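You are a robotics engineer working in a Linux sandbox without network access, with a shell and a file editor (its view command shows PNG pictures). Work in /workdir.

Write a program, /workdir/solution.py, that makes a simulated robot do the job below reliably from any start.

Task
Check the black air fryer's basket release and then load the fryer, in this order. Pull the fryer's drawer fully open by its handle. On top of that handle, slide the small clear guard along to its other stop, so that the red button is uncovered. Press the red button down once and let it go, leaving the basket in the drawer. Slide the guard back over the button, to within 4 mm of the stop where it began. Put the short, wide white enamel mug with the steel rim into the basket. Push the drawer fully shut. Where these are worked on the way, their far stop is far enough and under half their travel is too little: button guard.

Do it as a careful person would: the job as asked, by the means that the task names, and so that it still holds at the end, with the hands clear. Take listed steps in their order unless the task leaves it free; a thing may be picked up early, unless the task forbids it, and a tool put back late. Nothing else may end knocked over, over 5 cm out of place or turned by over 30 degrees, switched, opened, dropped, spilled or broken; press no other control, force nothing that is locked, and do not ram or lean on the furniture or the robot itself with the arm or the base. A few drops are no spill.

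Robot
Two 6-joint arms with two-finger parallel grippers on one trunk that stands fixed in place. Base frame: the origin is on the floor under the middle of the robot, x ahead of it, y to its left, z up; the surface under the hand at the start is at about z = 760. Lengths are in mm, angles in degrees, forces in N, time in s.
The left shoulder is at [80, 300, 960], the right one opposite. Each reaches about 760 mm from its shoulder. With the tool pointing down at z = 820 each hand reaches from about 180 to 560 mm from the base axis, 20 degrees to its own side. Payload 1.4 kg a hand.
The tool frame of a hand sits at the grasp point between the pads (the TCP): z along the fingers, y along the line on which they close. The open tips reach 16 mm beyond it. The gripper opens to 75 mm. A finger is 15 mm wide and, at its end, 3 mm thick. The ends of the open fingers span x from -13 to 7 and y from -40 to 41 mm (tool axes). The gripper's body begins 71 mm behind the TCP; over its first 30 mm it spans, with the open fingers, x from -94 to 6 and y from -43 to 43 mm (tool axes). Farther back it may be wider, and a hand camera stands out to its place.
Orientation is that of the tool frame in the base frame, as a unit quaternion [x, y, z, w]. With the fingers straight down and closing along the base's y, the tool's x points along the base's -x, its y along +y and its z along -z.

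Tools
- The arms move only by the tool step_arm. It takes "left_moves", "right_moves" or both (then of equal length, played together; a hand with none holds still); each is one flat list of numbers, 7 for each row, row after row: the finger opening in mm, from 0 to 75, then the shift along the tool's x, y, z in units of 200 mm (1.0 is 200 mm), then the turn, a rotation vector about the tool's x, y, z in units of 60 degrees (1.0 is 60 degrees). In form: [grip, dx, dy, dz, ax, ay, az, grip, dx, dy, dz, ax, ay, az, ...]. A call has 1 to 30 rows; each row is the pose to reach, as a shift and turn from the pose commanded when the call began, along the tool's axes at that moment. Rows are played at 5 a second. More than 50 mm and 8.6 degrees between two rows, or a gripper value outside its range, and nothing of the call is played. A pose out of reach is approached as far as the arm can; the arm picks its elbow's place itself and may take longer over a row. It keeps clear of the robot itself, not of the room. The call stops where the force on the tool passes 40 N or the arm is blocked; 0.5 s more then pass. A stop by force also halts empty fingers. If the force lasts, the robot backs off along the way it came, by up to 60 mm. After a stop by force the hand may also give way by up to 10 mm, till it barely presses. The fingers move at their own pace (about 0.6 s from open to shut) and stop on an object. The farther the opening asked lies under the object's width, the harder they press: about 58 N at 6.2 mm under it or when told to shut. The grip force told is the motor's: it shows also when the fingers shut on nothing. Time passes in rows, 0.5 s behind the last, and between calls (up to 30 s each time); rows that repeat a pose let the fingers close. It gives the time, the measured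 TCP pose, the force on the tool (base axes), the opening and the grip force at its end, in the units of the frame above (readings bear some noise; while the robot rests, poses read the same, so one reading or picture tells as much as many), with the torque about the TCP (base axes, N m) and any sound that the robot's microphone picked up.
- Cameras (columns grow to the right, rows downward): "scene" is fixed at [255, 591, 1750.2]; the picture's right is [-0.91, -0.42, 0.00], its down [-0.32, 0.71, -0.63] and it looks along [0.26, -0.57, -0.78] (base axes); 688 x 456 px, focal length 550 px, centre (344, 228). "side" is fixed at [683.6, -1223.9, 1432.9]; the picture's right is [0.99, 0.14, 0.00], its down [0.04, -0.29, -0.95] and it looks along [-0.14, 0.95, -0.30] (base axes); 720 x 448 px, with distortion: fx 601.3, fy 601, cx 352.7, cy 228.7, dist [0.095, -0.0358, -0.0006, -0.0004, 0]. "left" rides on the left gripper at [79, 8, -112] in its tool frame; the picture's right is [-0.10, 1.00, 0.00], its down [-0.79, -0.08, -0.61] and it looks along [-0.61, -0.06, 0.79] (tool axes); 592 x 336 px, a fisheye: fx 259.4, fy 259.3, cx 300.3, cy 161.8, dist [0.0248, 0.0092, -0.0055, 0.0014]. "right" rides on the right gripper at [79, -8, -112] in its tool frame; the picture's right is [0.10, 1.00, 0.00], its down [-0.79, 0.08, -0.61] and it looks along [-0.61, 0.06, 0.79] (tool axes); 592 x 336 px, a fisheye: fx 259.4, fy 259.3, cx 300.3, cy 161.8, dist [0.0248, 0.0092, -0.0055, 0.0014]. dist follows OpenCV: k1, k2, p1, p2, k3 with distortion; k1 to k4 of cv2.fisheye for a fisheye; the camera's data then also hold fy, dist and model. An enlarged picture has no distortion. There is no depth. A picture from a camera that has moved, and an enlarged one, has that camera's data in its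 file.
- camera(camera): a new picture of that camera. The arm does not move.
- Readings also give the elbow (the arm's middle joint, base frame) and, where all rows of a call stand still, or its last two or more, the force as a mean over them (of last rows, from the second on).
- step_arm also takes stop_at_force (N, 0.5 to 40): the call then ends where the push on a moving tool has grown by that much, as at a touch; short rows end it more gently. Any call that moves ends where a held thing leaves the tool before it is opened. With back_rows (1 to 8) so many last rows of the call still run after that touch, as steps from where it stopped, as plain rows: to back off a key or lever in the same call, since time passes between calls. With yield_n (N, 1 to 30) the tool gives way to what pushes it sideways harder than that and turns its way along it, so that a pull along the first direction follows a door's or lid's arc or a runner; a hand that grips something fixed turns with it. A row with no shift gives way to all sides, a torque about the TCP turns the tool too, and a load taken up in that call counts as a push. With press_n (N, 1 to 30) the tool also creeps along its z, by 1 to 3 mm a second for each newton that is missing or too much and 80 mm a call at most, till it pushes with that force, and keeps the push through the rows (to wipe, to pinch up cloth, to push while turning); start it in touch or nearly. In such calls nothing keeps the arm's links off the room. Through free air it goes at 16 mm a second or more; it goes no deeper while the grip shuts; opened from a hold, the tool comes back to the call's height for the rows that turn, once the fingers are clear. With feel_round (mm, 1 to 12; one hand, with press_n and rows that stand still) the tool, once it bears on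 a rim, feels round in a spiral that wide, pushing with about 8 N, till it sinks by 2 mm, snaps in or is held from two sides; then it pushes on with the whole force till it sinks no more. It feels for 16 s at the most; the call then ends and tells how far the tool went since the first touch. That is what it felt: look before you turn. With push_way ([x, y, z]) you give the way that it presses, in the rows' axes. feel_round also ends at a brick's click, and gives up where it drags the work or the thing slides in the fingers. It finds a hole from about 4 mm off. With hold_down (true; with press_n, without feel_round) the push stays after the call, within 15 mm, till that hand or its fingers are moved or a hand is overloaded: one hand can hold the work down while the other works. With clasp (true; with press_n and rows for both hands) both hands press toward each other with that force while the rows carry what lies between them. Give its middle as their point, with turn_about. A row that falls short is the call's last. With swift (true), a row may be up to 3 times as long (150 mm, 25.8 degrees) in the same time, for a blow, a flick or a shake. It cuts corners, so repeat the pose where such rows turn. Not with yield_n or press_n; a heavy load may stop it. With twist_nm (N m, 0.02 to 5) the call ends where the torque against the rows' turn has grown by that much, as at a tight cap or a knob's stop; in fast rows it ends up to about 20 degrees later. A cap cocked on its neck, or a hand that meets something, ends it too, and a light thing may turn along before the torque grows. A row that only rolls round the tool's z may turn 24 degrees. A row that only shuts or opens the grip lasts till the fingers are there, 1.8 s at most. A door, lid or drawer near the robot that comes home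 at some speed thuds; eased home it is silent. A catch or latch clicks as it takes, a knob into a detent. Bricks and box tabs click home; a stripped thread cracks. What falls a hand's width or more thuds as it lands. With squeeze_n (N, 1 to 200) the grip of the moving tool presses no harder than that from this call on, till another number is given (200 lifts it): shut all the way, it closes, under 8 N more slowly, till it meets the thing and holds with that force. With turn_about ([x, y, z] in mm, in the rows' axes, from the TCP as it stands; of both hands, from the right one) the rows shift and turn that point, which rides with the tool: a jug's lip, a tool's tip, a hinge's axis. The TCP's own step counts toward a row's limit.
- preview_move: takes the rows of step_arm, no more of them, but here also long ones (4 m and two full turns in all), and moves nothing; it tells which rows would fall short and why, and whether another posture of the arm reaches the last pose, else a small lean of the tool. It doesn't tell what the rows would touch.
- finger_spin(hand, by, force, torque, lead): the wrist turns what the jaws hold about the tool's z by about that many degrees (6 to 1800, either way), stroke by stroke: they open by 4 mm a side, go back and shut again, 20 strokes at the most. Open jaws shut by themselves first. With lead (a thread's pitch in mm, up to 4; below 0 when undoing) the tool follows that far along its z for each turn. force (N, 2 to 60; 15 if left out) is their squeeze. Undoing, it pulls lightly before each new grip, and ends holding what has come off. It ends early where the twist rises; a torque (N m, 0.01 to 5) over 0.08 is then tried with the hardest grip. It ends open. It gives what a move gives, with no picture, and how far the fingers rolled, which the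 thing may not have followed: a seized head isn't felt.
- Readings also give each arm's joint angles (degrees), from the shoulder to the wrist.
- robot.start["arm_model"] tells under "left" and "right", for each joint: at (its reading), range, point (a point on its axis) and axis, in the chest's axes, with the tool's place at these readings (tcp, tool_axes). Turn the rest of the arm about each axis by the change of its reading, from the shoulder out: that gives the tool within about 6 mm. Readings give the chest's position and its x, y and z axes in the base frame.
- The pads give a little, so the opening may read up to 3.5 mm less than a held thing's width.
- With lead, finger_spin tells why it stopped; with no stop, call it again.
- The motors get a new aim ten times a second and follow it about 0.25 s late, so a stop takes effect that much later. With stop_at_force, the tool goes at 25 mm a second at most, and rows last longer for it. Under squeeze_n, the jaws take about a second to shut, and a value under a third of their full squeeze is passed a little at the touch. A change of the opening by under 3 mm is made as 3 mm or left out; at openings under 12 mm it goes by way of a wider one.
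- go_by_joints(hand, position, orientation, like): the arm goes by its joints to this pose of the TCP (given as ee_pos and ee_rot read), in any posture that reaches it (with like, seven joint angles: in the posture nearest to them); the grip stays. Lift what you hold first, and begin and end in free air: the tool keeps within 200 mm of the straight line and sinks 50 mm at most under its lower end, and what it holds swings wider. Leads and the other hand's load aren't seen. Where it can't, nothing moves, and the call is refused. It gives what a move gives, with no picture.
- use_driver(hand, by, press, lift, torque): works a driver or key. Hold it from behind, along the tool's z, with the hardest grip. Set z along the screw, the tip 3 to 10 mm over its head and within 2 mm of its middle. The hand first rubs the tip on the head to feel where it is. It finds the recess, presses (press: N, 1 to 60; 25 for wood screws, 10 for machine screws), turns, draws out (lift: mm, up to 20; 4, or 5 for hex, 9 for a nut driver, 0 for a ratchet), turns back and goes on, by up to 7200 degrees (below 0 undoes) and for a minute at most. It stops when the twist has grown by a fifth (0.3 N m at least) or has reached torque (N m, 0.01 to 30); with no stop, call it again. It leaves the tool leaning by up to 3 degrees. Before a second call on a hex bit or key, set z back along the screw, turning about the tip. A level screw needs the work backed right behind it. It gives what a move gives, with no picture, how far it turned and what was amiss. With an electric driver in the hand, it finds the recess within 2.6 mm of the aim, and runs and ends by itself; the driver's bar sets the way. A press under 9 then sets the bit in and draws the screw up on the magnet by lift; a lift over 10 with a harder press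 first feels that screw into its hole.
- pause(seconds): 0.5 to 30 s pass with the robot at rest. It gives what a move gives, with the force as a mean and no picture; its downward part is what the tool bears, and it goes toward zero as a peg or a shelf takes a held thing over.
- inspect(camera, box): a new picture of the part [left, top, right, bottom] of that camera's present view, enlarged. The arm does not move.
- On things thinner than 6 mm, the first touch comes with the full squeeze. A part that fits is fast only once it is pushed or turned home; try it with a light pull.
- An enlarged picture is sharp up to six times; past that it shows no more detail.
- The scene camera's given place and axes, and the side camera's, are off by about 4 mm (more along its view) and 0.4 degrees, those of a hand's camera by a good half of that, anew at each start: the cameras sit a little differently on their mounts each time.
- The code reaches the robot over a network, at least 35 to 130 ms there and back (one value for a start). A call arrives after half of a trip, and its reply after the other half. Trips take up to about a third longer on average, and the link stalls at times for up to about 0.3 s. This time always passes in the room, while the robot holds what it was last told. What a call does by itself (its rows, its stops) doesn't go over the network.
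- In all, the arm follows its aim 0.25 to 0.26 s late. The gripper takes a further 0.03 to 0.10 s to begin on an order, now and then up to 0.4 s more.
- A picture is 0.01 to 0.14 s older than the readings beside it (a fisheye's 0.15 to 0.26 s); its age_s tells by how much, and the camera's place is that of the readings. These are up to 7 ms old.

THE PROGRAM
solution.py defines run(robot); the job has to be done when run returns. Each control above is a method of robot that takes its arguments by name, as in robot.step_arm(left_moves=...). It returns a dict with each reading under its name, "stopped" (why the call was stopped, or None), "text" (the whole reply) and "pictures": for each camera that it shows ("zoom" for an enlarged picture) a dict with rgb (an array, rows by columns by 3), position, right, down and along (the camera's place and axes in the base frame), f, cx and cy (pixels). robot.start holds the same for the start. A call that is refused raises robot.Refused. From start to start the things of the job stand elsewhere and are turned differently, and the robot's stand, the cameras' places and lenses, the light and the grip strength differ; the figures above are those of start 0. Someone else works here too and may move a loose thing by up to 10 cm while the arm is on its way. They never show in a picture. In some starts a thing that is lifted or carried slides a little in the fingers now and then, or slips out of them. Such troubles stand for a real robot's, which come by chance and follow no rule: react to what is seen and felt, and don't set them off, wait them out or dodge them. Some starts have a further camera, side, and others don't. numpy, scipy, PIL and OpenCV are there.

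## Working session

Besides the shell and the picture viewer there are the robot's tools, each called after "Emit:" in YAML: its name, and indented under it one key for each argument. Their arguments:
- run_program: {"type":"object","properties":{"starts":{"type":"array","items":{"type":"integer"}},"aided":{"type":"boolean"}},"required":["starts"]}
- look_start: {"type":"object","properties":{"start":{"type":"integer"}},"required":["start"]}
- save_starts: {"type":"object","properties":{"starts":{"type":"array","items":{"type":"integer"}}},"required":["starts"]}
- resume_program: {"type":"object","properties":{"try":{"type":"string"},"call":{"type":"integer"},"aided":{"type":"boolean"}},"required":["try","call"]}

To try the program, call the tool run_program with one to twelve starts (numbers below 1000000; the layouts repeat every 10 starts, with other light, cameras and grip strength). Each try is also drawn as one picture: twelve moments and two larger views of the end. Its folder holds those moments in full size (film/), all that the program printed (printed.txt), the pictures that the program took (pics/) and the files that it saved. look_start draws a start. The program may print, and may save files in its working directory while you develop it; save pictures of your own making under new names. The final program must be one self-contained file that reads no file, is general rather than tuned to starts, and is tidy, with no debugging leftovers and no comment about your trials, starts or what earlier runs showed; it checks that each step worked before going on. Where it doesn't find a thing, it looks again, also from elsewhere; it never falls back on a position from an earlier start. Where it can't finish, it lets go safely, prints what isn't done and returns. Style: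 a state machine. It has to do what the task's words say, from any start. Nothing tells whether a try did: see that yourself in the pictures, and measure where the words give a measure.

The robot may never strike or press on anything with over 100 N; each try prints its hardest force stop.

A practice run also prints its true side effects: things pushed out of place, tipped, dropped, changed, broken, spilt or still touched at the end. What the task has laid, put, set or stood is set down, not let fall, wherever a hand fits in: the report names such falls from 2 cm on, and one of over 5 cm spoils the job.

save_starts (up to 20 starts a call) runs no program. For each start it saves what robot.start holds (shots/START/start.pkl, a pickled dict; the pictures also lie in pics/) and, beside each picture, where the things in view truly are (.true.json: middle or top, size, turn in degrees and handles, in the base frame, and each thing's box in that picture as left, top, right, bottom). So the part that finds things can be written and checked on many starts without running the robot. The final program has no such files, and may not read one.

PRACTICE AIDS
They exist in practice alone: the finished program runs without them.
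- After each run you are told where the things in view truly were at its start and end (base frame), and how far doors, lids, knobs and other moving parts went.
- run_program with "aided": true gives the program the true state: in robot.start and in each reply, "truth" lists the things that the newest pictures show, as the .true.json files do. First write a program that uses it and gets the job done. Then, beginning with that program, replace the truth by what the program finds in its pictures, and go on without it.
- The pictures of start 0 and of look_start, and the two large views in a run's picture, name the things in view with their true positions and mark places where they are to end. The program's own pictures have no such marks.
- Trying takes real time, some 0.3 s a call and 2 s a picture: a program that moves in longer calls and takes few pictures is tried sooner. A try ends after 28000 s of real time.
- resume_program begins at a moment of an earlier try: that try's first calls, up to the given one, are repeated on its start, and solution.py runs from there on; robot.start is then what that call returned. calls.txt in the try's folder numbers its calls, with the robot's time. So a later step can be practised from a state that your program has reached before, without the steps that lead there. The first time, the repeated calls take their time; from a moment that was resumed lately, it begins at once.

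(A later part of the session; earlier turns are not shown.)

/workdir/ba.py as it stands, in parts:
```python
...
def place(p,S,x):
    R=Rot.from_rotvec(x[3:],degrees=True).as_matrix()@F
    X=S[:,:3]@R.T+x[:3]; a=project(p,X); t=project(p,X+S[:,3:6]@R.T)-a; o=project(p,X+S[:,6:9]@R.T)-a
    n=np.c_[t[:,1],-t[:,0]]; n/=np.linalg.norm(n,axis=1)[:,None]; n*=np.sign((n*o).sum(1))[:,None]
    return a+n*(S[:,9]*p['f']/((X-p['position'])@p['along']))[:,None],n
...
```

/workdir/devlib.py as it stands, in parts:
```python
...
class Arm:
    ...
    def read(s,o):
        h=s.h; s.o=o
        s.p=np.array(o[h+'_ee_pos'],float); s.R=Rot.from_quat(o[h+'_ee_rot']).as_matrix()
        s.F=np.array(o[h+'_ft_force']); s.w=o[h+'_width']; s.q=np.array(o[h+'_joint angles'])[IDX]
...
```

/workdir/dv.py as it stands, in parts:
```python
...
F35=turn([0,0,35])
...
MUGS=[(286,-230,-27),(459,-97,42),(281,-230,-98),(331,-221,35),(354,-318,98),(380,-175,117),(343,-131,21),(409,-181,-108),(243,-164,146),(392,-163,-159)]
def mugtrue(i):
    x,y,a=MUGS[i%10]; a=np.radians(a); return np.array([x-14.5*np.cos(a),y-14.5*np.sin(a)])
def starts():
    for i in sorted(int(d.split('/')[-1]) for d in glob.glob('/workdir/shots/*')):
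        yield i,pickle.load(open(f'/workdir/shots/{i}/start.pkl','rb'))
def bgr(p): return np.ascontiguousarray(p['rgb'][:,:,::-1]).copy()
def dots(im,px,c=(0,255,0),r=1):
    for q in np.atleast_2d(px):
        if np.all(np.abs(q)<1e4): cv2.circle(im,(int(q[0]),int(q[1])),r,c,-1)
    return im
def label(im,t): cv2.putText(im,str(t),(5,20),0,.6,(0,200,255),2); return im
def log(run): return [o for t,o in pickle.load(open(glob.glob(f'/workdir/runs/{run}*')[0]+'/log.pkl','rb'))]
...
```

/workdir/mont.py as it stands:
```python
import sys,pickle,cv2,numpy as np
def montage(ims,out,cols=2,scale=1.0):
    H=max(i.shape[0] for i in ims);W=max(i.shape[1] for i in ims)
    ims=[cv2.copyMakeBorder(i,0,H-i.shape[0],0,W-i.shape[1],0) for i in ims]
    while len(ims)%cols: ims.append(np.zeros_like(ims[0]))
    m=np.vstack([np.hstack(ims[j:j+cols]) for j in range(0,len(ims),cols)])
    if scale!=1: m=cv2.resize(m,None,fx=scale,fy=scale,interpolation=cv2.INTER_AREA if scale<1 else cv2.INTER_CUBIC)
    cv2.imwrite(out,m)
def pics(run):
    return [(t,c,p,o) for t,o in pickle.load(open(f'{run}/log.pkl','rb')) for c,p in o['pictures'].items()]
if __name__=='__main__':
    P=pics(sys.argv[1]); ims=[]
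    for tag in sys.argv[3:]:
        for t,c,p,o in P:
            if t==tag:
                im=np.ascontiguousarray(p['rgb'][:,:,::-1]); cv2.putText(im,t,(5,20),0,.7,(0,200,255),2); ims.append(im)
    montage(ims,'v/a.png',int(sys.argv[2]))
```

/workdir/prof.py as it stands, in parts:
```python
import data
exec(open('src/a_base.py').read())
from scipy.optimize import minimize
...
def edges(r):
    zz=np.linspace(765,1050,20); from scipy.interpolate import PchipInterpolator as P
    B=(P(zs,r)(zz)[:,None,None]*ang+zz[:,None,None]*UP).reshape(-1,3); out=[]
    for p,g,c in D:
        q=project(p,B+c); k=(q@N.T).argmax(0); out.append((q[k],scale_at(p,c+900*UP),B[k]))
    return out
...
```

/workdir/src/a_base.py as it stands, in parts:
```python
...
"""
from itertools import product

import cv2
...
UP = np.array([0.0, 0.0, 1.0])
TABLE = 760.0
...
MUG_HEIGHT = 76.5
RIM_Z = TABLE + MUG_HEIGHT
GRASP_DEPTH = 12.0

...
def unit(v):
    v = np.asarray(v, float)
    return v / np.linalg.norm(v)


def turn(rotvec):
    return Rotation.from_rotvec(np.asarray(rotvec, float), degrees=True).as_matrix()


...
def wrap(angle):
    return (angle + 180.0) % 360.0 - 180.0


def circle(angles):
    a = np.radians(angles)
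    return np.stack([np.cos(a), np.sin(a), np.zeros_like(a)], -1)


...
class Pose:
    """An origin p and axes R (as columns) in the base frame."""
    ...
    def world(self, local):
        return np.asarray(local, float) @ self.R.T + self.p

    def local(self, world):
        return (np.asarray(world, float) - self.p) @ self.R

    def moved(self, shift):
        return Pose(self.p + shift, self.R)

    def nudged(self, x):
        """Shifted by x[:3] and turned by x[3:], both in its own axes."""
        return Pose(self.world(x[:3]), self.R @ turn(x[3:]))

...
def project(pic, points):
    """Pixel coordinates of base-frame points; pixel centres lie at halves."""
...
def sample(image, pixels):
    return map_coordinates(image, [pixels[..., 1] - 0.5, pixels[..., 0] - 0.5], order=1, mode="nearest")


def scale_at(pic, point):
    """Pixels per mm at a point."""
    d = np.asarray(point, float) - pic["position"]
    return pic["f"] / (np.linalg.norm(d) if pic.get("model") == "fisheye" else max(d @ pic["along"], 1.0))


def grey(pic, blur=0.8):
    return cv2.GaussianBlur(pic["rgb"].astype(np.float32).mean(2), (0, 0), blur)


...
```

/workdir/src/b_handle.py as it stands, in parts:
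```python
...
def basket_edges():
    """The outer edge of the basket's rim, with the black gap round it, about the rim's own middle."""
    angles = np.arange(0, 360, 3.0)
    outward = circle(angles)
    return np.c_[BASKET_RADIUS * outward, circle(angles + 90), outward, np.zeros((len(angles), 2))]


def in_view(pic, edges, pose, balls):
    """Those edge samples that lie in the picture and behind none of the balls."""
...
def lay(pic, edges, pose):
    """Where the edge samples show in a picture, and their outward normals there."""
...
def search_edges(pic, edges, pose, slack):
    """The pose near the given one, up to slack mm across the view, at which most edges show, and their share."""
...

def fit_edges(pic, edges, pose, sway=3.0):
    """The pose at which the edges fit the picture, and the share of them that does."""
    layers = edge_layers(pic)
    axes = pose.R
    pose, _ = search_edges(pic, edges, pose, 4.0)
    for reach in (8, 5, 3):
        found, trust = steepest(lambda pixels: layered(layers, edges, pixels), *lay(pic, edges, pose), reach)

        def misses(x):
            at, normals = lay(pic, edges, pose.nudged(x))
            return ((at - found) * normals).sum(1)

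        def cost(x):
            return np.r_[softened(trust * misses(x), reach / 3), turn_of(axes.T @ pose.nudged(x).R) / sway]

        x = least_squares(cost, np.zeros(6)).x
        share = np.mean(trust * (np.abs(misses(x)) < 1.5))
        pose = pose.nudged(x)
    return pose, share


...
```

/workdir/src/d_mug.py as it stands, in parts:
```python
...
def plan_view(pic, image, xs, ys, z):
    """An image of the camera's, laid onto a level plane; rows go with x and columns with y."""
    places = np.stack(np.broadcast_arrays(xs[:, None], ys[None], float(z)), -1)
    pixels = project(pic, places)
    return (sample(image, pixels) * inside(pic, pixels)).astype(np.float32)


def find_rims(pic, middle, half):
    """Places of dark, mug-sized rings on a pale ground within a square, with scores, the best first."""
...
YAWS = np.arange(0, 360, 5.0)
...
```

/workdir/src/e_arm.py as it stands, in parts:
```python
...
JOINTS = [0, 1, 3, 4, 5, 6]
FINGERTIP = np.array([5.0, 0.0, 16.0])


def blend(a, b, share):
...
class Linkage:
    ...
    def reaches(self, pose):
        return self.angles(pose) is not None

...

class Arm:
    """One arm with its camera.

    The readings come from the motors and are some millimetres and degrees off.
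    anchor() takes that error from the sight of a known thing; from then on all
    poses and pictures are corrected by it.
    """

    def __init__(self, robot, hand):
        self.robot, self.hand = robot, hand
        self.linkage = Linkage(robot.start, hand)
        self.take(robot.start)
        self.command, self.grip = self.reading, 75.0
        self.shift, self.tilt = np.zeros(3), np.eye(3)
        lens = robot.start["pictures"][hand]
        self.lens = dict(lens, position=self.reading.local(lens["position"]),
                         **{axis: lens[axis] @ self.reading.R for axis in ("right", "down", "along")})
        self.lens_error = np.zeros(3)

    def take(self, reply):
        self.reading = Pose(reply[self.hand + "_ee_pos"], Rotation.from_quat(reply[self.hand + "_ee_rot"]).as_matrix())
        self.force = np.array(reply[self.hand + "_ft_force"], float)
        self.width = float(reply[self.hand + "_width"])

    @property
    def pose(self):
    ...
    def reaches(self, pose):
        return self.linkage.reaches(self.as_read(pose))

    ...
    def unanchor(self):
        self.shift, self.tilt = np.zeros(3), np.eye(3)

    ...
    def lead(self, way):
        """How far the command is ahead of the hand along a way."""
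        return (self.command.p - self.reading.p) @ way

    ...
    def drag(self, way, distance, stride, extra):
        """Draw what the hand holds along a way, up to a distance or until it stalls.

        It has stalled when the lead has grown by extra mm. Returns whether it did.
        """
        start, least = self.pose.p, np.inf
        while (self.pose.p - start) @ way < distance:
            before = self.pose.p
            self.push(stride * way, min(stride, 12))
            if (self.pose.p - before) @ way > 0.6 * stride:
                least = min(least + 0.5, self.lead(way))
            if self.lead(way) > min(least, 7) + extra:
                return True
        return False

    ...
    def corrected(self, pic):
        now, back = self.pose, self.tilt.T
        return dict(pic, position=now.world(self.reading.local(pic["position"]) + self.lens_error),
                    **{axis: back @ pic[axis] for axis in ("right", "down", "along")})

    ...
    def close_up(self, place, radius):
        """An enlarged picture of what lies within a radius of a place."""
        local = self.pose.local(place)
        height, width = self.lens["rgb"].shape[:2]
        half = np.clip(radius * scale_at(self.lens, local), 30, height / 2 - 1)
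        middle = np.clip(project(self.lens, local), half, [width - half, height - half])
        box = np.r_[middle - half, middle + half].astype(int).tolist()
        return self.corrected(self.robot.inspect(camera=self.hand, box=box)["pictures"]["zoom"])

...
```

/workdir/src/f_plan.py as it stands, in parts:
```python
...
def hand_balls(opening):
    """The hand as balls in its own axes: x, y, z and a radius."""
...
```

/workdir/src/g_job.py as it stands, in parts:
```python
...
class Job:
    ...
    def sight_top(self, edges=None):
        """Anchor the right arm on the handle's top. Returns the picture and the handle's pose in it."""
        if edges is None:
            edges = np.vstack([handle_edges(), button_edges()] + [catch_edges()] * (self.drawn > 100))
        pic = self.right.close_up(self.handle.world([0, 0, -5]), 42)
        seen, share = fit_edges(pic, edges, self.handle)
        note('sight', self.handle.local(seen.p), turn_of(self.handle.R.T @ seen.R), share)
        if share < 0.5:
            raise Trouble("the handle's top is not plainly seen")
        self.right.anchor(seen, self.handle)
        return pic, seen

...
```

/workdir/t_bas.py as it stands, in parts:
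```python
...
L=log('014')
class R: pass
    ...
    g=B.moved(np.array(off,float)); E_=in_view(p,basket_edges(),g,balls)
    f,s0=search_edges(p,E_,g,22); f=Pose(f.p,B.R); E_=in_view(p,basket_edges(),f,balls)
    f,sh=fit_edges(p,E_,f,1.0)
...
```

```bash
cd /workdir && python3 - <<'E'
s=open('src/b_handle.py').read()
s=s.replace('''    axes = pose.R
    pose, _ = search_edges(pic, edges, pose, 4.0)
    for reach in (8, 5, 3):''','''    axes = pose.R
    for reach in (8, 5, 3):''')
s=s.replace('''    """The pose at which the edges fit the picture, and the share of them that does."""''','''    """The pose close to the given one at which the edges fit the picture, and the share of them that does."""''')
s=s.replace('''def fit_edges(''','''def search_level(pic, edges, pose, slack):
    """The pose moved by up to slack mm on the level, and a little up or down, to where most edges show."""
    scale = scale_at(pic, pose.p)
    light = grey(pic, 0.7 * scale)
    steps = np.arange(-slack, slack + 0.1, 1.5)
    shifts = np.stack(np.meshgrid(steps, steps, np.arange(-9, 10, 3)), -1).reshape(-1, 3)
    at = project(pic, pose.world(edges[:, :3]) + shifts[:, None])
    across = scale * lay(pic, edges, pose)[1]
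    scores = np.tanh((sample(light, at - across) - sample(light, at + across)) / 12).mean(1)
    return pose.moved(shifts[(scores - np.abs(shifts[:, 2]) / 200).argmax()])


def fit_edges(''')
open('src/b_handle.py','w').write(s)
s=open('src/g_job.py').read()
s=s.replace("fit_edges(pic, edges, self.handle)","fit_edges(pic, edges, search_edges(pic, edges, self.handle, 4)[0])")
open('src/g_job.py','w').write(s)
s=open('t_bas.py').read()
s=s.replace("f,s0=search_edges(p,E_,g,22); f=Pose(f.p,B.R);","t=time.time(); f=search_level(p,E_,g,30); s0=time.time()-t;")
s+='''
A.take(L[202]); way=unit((B.p-A.linkage.base)*[1,1,0]); hd=unit(A.pose.R[:,2]*[1,1,0])
for back in (0,30,60,90,120):
  out=[]
  for up in (0,20,40):
    P=A.pose.moved(-back*hd+up*UP); pic=dict(A.lens,position=P.world(A.lens['position']),**{a:P.R@A.lens[a] for a in('right','down','along')})
    balls=np.vstack([hand_balls(4),np.c_[held.world(mb[:,:3]),mb[:,3]],np.c_[held.world([[0,0,z] for z in(-10,-38,-66)]),[41]*3]])
    balls=np.c_[P.world(balls[:,:3]),balls[:,3]]; balls=balls[np.linalg.norm(balls[:,:3]-pic['position'],axis=1)>60]
    out.append((len(in_view(pic,basket_edges(),B,balls)),A.reaches(P)))
  print(back,out)
'''
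open('t_bas.py','w').write(s)
E
python3 t_bas.py
```

```text
[ 0.44 -0.08 -1.59]
[-2.17  3.02 16.34] [-4.42 -3.19 -0.03]
[ 318.86 -146.15  850.75] [ 0.43  0.23 -0.  ] [ 0.82 39.3  -6.37]
204 42 seen-true [ 1.06  3.5  -6.5 ] tcp true-read [ 2.07 -5.77 -9.51] [ 0.43 -0.55  0.  ] 0.09 0.57 mug axis [ 521.71   86.58 1003.64]
204 42 seen-true [ 1.06  3.5  -6.5 ] tcp true-read [ 2.07 -5.77 -9.51] [ 0.43 -0.55  0.  ] 0.06 0.57 mug axis [ 521.71   86.58 1003.64]
204 42 seen-true [ 1.19  9.74 -2.7 ] tcp true-read [ -0.77 -12.37 -14.16] [ 0.24  1.06 -0.02] 0.05 0.52 mug axis [ 519.77   80.1  1000.03]
204 42 seen-true [ 1.06  3.5  -6.5 ] tcp true-read [ 2.07 -5.77 -9.51] [ 0.43 -0.55  0.  ] 0.05 0.57 mug axis [ 521.71   86.58 1003.64]
204 44 seen-true [ 1.81  2.8  -5.55] tcp true-read [  0.84  -7.18 -10.74] [-0.79 -0.28 -0.  ] 0.05 0.61 mug axis [ 520.64   85.86 1002.97]
243 43 seen-true [ 1.44  6.44 -0.55] tcp true-read [  1.24  -9.64 -15.63] [-0.12 -0.34  0.  ] 0.05 0.63 mug axis [520.55  81.88 990.44]
243 44 seen-true [ 1.39  6.47 -0.69] tcp true-read [  1.43  -9.62 -15.43] [-0.08 -0.43  0.  ] 0.06 0.66 mug axis [520.69  81.89 990.57]
243 43 seen-true [ 1.44  6.45 -0.55] tcp true-read [  1.23  -9.66 -15.63] [-0.13 -0.34  0.  ] 0.06 0.63 mug axis [520.55  81.87 990.44]
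243 43 seen-true [ 1.44  6.44 -0.55] tcp true-read [  1.24  -9.64 -15.63] [-0.12 -0.34  0.  ] 0.05 0.63 mug axis [520.55  81.88 990.44]
243 44 seen-true [ 1.47  6.32 -0.53] tcp true-read [  1.22  -9.41 -15.63] [-0.05 -0.35  0.  ] 0.06 0.66 mug axis [520.53  82.07 990.41]
[ 521.65   90.33 1001.  ]
0 [(44, True), (40, False), (36, False)]
30 [(49, True), (46, True), (41, False)]
60 [(51, True), (51, True), (46, False)]
90 [(35, True), (40, True), (43, True)]
120 [(32, True), (34, True), (37, True)]
```

```bash
cd /workdir && cat >> t_bas.py <<'E'
print()
for back in (0,20,40,60,80):
  for up in (-15,0,20):
    P=A.pose.moved(-back*hd+up*UP); pic=dict(A.lens,position=P.world(A.lens['position']),**{a:P.R@A.lens[a] for a in('right','down','along')})
    balls=np.vstack([hand_balls(4),np.c_[held.world(mb[:,:3]),mb[:,3]],np.c_[held.world([[0,0,z] for z in(-10,-38,-66)]),[38]*3]])
    balls=np.c_[P.world(balls[:,:3]),balls[:,3]-4]; balls=balls[np.linalg.norm(balls[:,:3]-pic['position'],axis=1)>60]
    E_=in_view(pic,basket_edges(),B,balls); at,n=lay(pic,E_,B)
    J=np.array([((lay(pic,E_,B.nudged(x))[0]-at)*n).sum(1) for x in np.eye(6)[:5]]).T
    C=np.linalg.inv(J.T@J/10+np.diag([0,0,1/25,1/4,1/4]))
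    S=np.array([[1,0,0,0,-1.5],[0,1,0,1.5,0],[0,0,1,0,0]])
    ang=np.round(np.degrees(np.arctan2(E_[:,1],E_[:,0]))%360/3).astype(int); s=np.array(list('.'*120)); s[ang%120]='#'
    print(back,up,np.sqrt(np.diag(S@C@S.T)),''.join(s[::2]))
E
python3 t_bas.py | tail -15
```

```text
0 -15 [0.68 1.74 0.79] #####..................################.................####
0 0 [0.76 1.89 0.9 ] ####....................#################...............####
0 20 [0.95 2.34 1.11] ###......................################...............####
20 -15 [0.8  1.75 0.86] #######..............##################...................##
20 0 [0.91 1.95 0.97] ######................#################...................##
20 20 [1.08 2.05 1.09] #####..................##################.................##
40 -15 [0.93 1.91 0.96] ##########........####################.....................#
40 0 [1.06 2.03 1.1 ] ########............###################....................#
40 20 [1.34 2.19 1.35] #######..............##################.....................
60 -15 [1.35 2.09 1.38] ..########.....######################.......................
60 0 [1.32 2.08 1.34] .############..#######################......................
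60 20 [1.63 2.26 1.71] ..########........#####################.....................
80 -15 [3.52 6.68 4.57] .................####################...#...................
80 0 [3.35 6.09 4.56] ................#####################.......................
80 20 [2.3  2.94 2.59] ....##........########################......................
```

```bash
cd /workdir
python3 - <<'E'
from dv import *
L=log('014')
k=[i for i,o in enumerate(L) if 'heard' in o.get('text','')]
print(k,[ (x,L[k[0]][x]) for x in L[k[0]] if 'hear' in x or 'sound' in x], list(L[k[0]].keys()))
for i in range(256,276):
    o=L[i]; print(i,np.round(F35.T@np.array(o['right_ee_pos']),1),np.round(F35.T@np.array(o['right_ft_force']),1),o.get('heard'),[x.get('now') for x in (o['truth'] if isinstance(o['truth'],list) else o['truth']['things']) if 'drawer' in x['name']])
E
```

```text
[129, 269] [('heard', 'click')] ['stopped', 'text', 'clock', 'left_ee_pos', 'left_ee_rot', 'left_ft_force', 'left_torque', 'left_width', 'left_gripper_force', 'left_joint angles', 'left_elbow', 'right_ee_pos', 'right_ee_rot', 'right_ft_force', 'right_torque', 'right_width', 'right_gripper_force', 'right_joint angles', 'right_elbow', "right joints allow a turn about the tool's z of", 'chest position', 'chest axes', 'heard', 'truth', 'pictures', 'args', 'stack']
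256 [ 333.4 -232.5  900.3] [-6.7 -0.5  0.2] None [176.2]
257 [ 363.4 -232.2  900.5] [-7.2 -1.7  0.8] None [146.3]
258 [ 392.3 -231.7  900.6] [-9.6 -2.6  0.3] None [117.3]
259 [ 423.  -232.2  901.1] [-10.8  -1.3  -0.6] None [86.6]
260 [ 452.8 -232.8  901.1] [-10.3  -0.8   1.3] None [57.0]
261 [ 482.  -232.   901.9] [-9.4 -1.8  0.2] None [27.7]
262 [ 485.6 -232.2  902. ] [-8.1 -0.7  0.1] None [24.2]
263 [ 489.3 -231.9  901.9] [-8.8 -1.6  0. ] None [20.4]
264 [ 492.3 -232.   902.1] [-8.7 -1.   0.5] None [17.4]
265 [ 495.5 -231.7  902. ] [-10.8  -1.2  -0.1] None [14.2]
266 [ 497.5 -231.8  902.3] [-7.9 -1.  -0.6] None [12.2]
267 [ 500.8 -231.9  902.3] [-9.1 -1.1  0.9] None [9.0]
268 [ 505.1 -232.   902.5] [-5.8 -1.6 -0.2] None [4.3]
269 [ 509.2 -231.7  902.3] [-2.9 -0.5 -0.8] click [0.5]
270 [ 509.7 -232.2  902.3] [-9.2 -0.5  0. ] None [-0.0]
271 [ 509.7 -232.2  902.1] [-12.8  -1.8   0.6] None [-0.0]
272 [ 509.6 -232.5  902. ] [-15.1  -1.7   1.9] None [-0.0]
273 [ 509.7 -232.5  901.8] [-16.7  -1.9   3. ] None [-0.0]
274 [ 509.8 -232.8  901.8] [-20.2  -2.1   3.8] None [-0.0]
275 [ 510.5 -232.3  902.5] [4.7 0.4 2.3] None [-0.0]
```

```bash
cd /workdir && python3 - <<'E'
s=open('src/a_base.py').read()
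s=s.replace('''def grey(pic, blur=0.8):''','''def box_around(pic, place, radius):
    """The square part of a picture that shows what lies within a radius of a place."""
    height, width = pic["rgb"].shape[:2]
    half = np.clip(radius * scale_at(pic, place), 30, height / 2 - 1)
    middle = np.clip(project(pic, place), half, [width - half, height - half])
    return np.r_[middle - half, middle + half].astype(int).tolist()


def grey(pic, blur=0.8):''')
s=s.replace("from itertools import product\n","from collections import Counter\nfrom itertools import product\n")
s=s.replace("RIM_Z = TABLE + MUG_HEIGHT\n","RIM_Z = TABLE + MUG_HEIGHT\n")
open('src/a_base.py','w').write(s)

s=open('src/e_arm.py').read()
s=s.replace('''FINGERTIP = np.array([5.0, 0.0, 16.0])
''','''FINGERTIP = np.array([5.0, 0.0, 16.0])
SAG = 10.0  # about how far a hand hangs below its reading
''')
s=s.replace('''class Arm:
''','''class FixedCamera:
    def __init__(self, robot, name):
        self.robot, self.name = robot, name

    def picture(self):
        return self.robot.camera(camera=self.name)["pictures"][self.name]

    def close_up(self, place, radius):
        box = box_around(self.robot.start["pictures"][self.name], place, radius)
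        return self.robot.inspect(camera=self.name, box=box)["pictures"]["zoom"]


class Arm:
''')
s=s.replace('''        self.take(robot.start)
        self.command, self.grip = self.reading, 75.0
        self.shift, self.tilt = np.zeros(3), np.eye(3)
''','''        self.clicked = False
        self.take(robot.start)
        self.command, self.grip = self.reading, 75.0
        self.unanchor()
''')
s=s.replace('''        self.width = float(reply[self.hand + "_width"])
''','''        self.width = float(reply[self.hand + "_width"])
        self.clicked |= "click" in str(reply.get("heard"))
''')
s=s.replace('''        self.shift, self.tilt = np.zeros(3), np.eye(3)

    def play''','''        self.shift, self.tilt = SAG * UP, np.eye(3)

    def as_found(self, pose):
        """Trust the readings again on the level. Returns where that puts the pose of the thing anchored on."""
        level, self.shift = self.shift * [1, 1, 0], self.shift * UP
        return pose.moved(level)

    def play''')
old=s[s.index('        local = self.pose.local(place)\n'):s.index('        return self.corrected(self.robot.inspect')]
s=s.replace(old,'''        box = box_around(self.lens, self.pose.local(place), radius)
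''')
s=s.replace('''            if self.lead(way) > min(least, 7) + extra:
''','''            if self.lead(way) > min(least, 7) + extra:
''')
open('src/e_arm.py','w').write(s)

s=open('src/d_mug.py').read()
s+='''

def is_decided(votes):
    """Whether the scores for the handle single out one way."""
    elsewhere = np.abs(wrap(YAWS - YAWS[votes.argmax()])) > 30
    return votes.max() > max(votes[elsewhere].max(), 0) + 6


def clutter(pic, mug):
    """A function that tells the sharpest edge on the table round some places, leaving out the mug's own."""
    cell = 3.0
    xs, ys = (np.arange(m - 450, m + 450, cell) for m in mug.p[:2])
    others = np.ones(pic["rgb"].shape[:2], np.float32)
    ring = circle(np.arange(0, 360, 20.0)) * [66, 58, 0] + [12, 0, 0]
    outline = project(pic, mug.world(np.vstack([ring + 6 * UP, ring - MUG_HEIGHT * UP])))
    cv2.fillConvexPoly(others, cv2.convexHull(outline.astype(np.int32)), 0)
    light = cv2.GaussianBlur(np.log(plan_view(pic, grey(pic), xs, ys, TABLE) + 10), (0, 0), 1.0)
    sharp = np.hypot(*np.gradient(light)) * plan_view(pic, others, xs, ys, TABLE) + (light < np.percentile(light, 80) - 0.7) * plan_view(pic, others, xs, ys, TABLE)
    near = cv2.dilate(sharp.astype(np.float32), cv2.getStructuringElement(cv2.MORPH_ELLIPSE, (49, 49)))
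    return lambda places: map_coordinates(near, ((np.atleast_2d(places)[:, :2] - [xs[0], ys[0]]) / cell).T, order=0, cval=1).max()


def pale_area(pic, middle, radius):
    """How many square mm of a level disc look pale."""
    cell = 2.0
    xs, ys = (np.arange(m - radius, m + radius, cell) for m in middle[:2])
    light = grey(pic)
    pale = plan_view(pic, light, xs, ys, middle[2]) > 0.45 * np.percentile(light, 95)
    return cell ** 2 * np.sum(pale & (np.hypot(xs[:, None] - middle[0], ys - middle[1]) < radius))
'''
open('src/d_mug.py','w').write(s)
E
cat > t_clut.py <<'E'
from dv import *
ims=[]
for i,st in starts():
    if i not in (1,4,15,26,37,48): continue
    p=st['pictures']['scene']; mug=Pose(np.r_[mugtrue(i),RIM_Z],turn([0,0,MUGS[i%10][2]]))
    _,pl=find_rims(p,mug.p,45)[0]; mug=Pose(pl,mug.R)
    f=clutter(p,mug); im=bgr(p)
    for x in range(150,600,15):
        for y in range(-450,100,15):
            c=f([x,y,0]); dots(im,project(p,[x,y,TABLE]),(0,255,0) if c<.04 else (0,255,255) if c<.07 else (0,0,255),1)
    ims.append(label(im[60:380,250:620].copy(),i))
montage(ims,'v/a.png',3,1.25)
E
python3 t_clut.py
```

```text
(no output)
```

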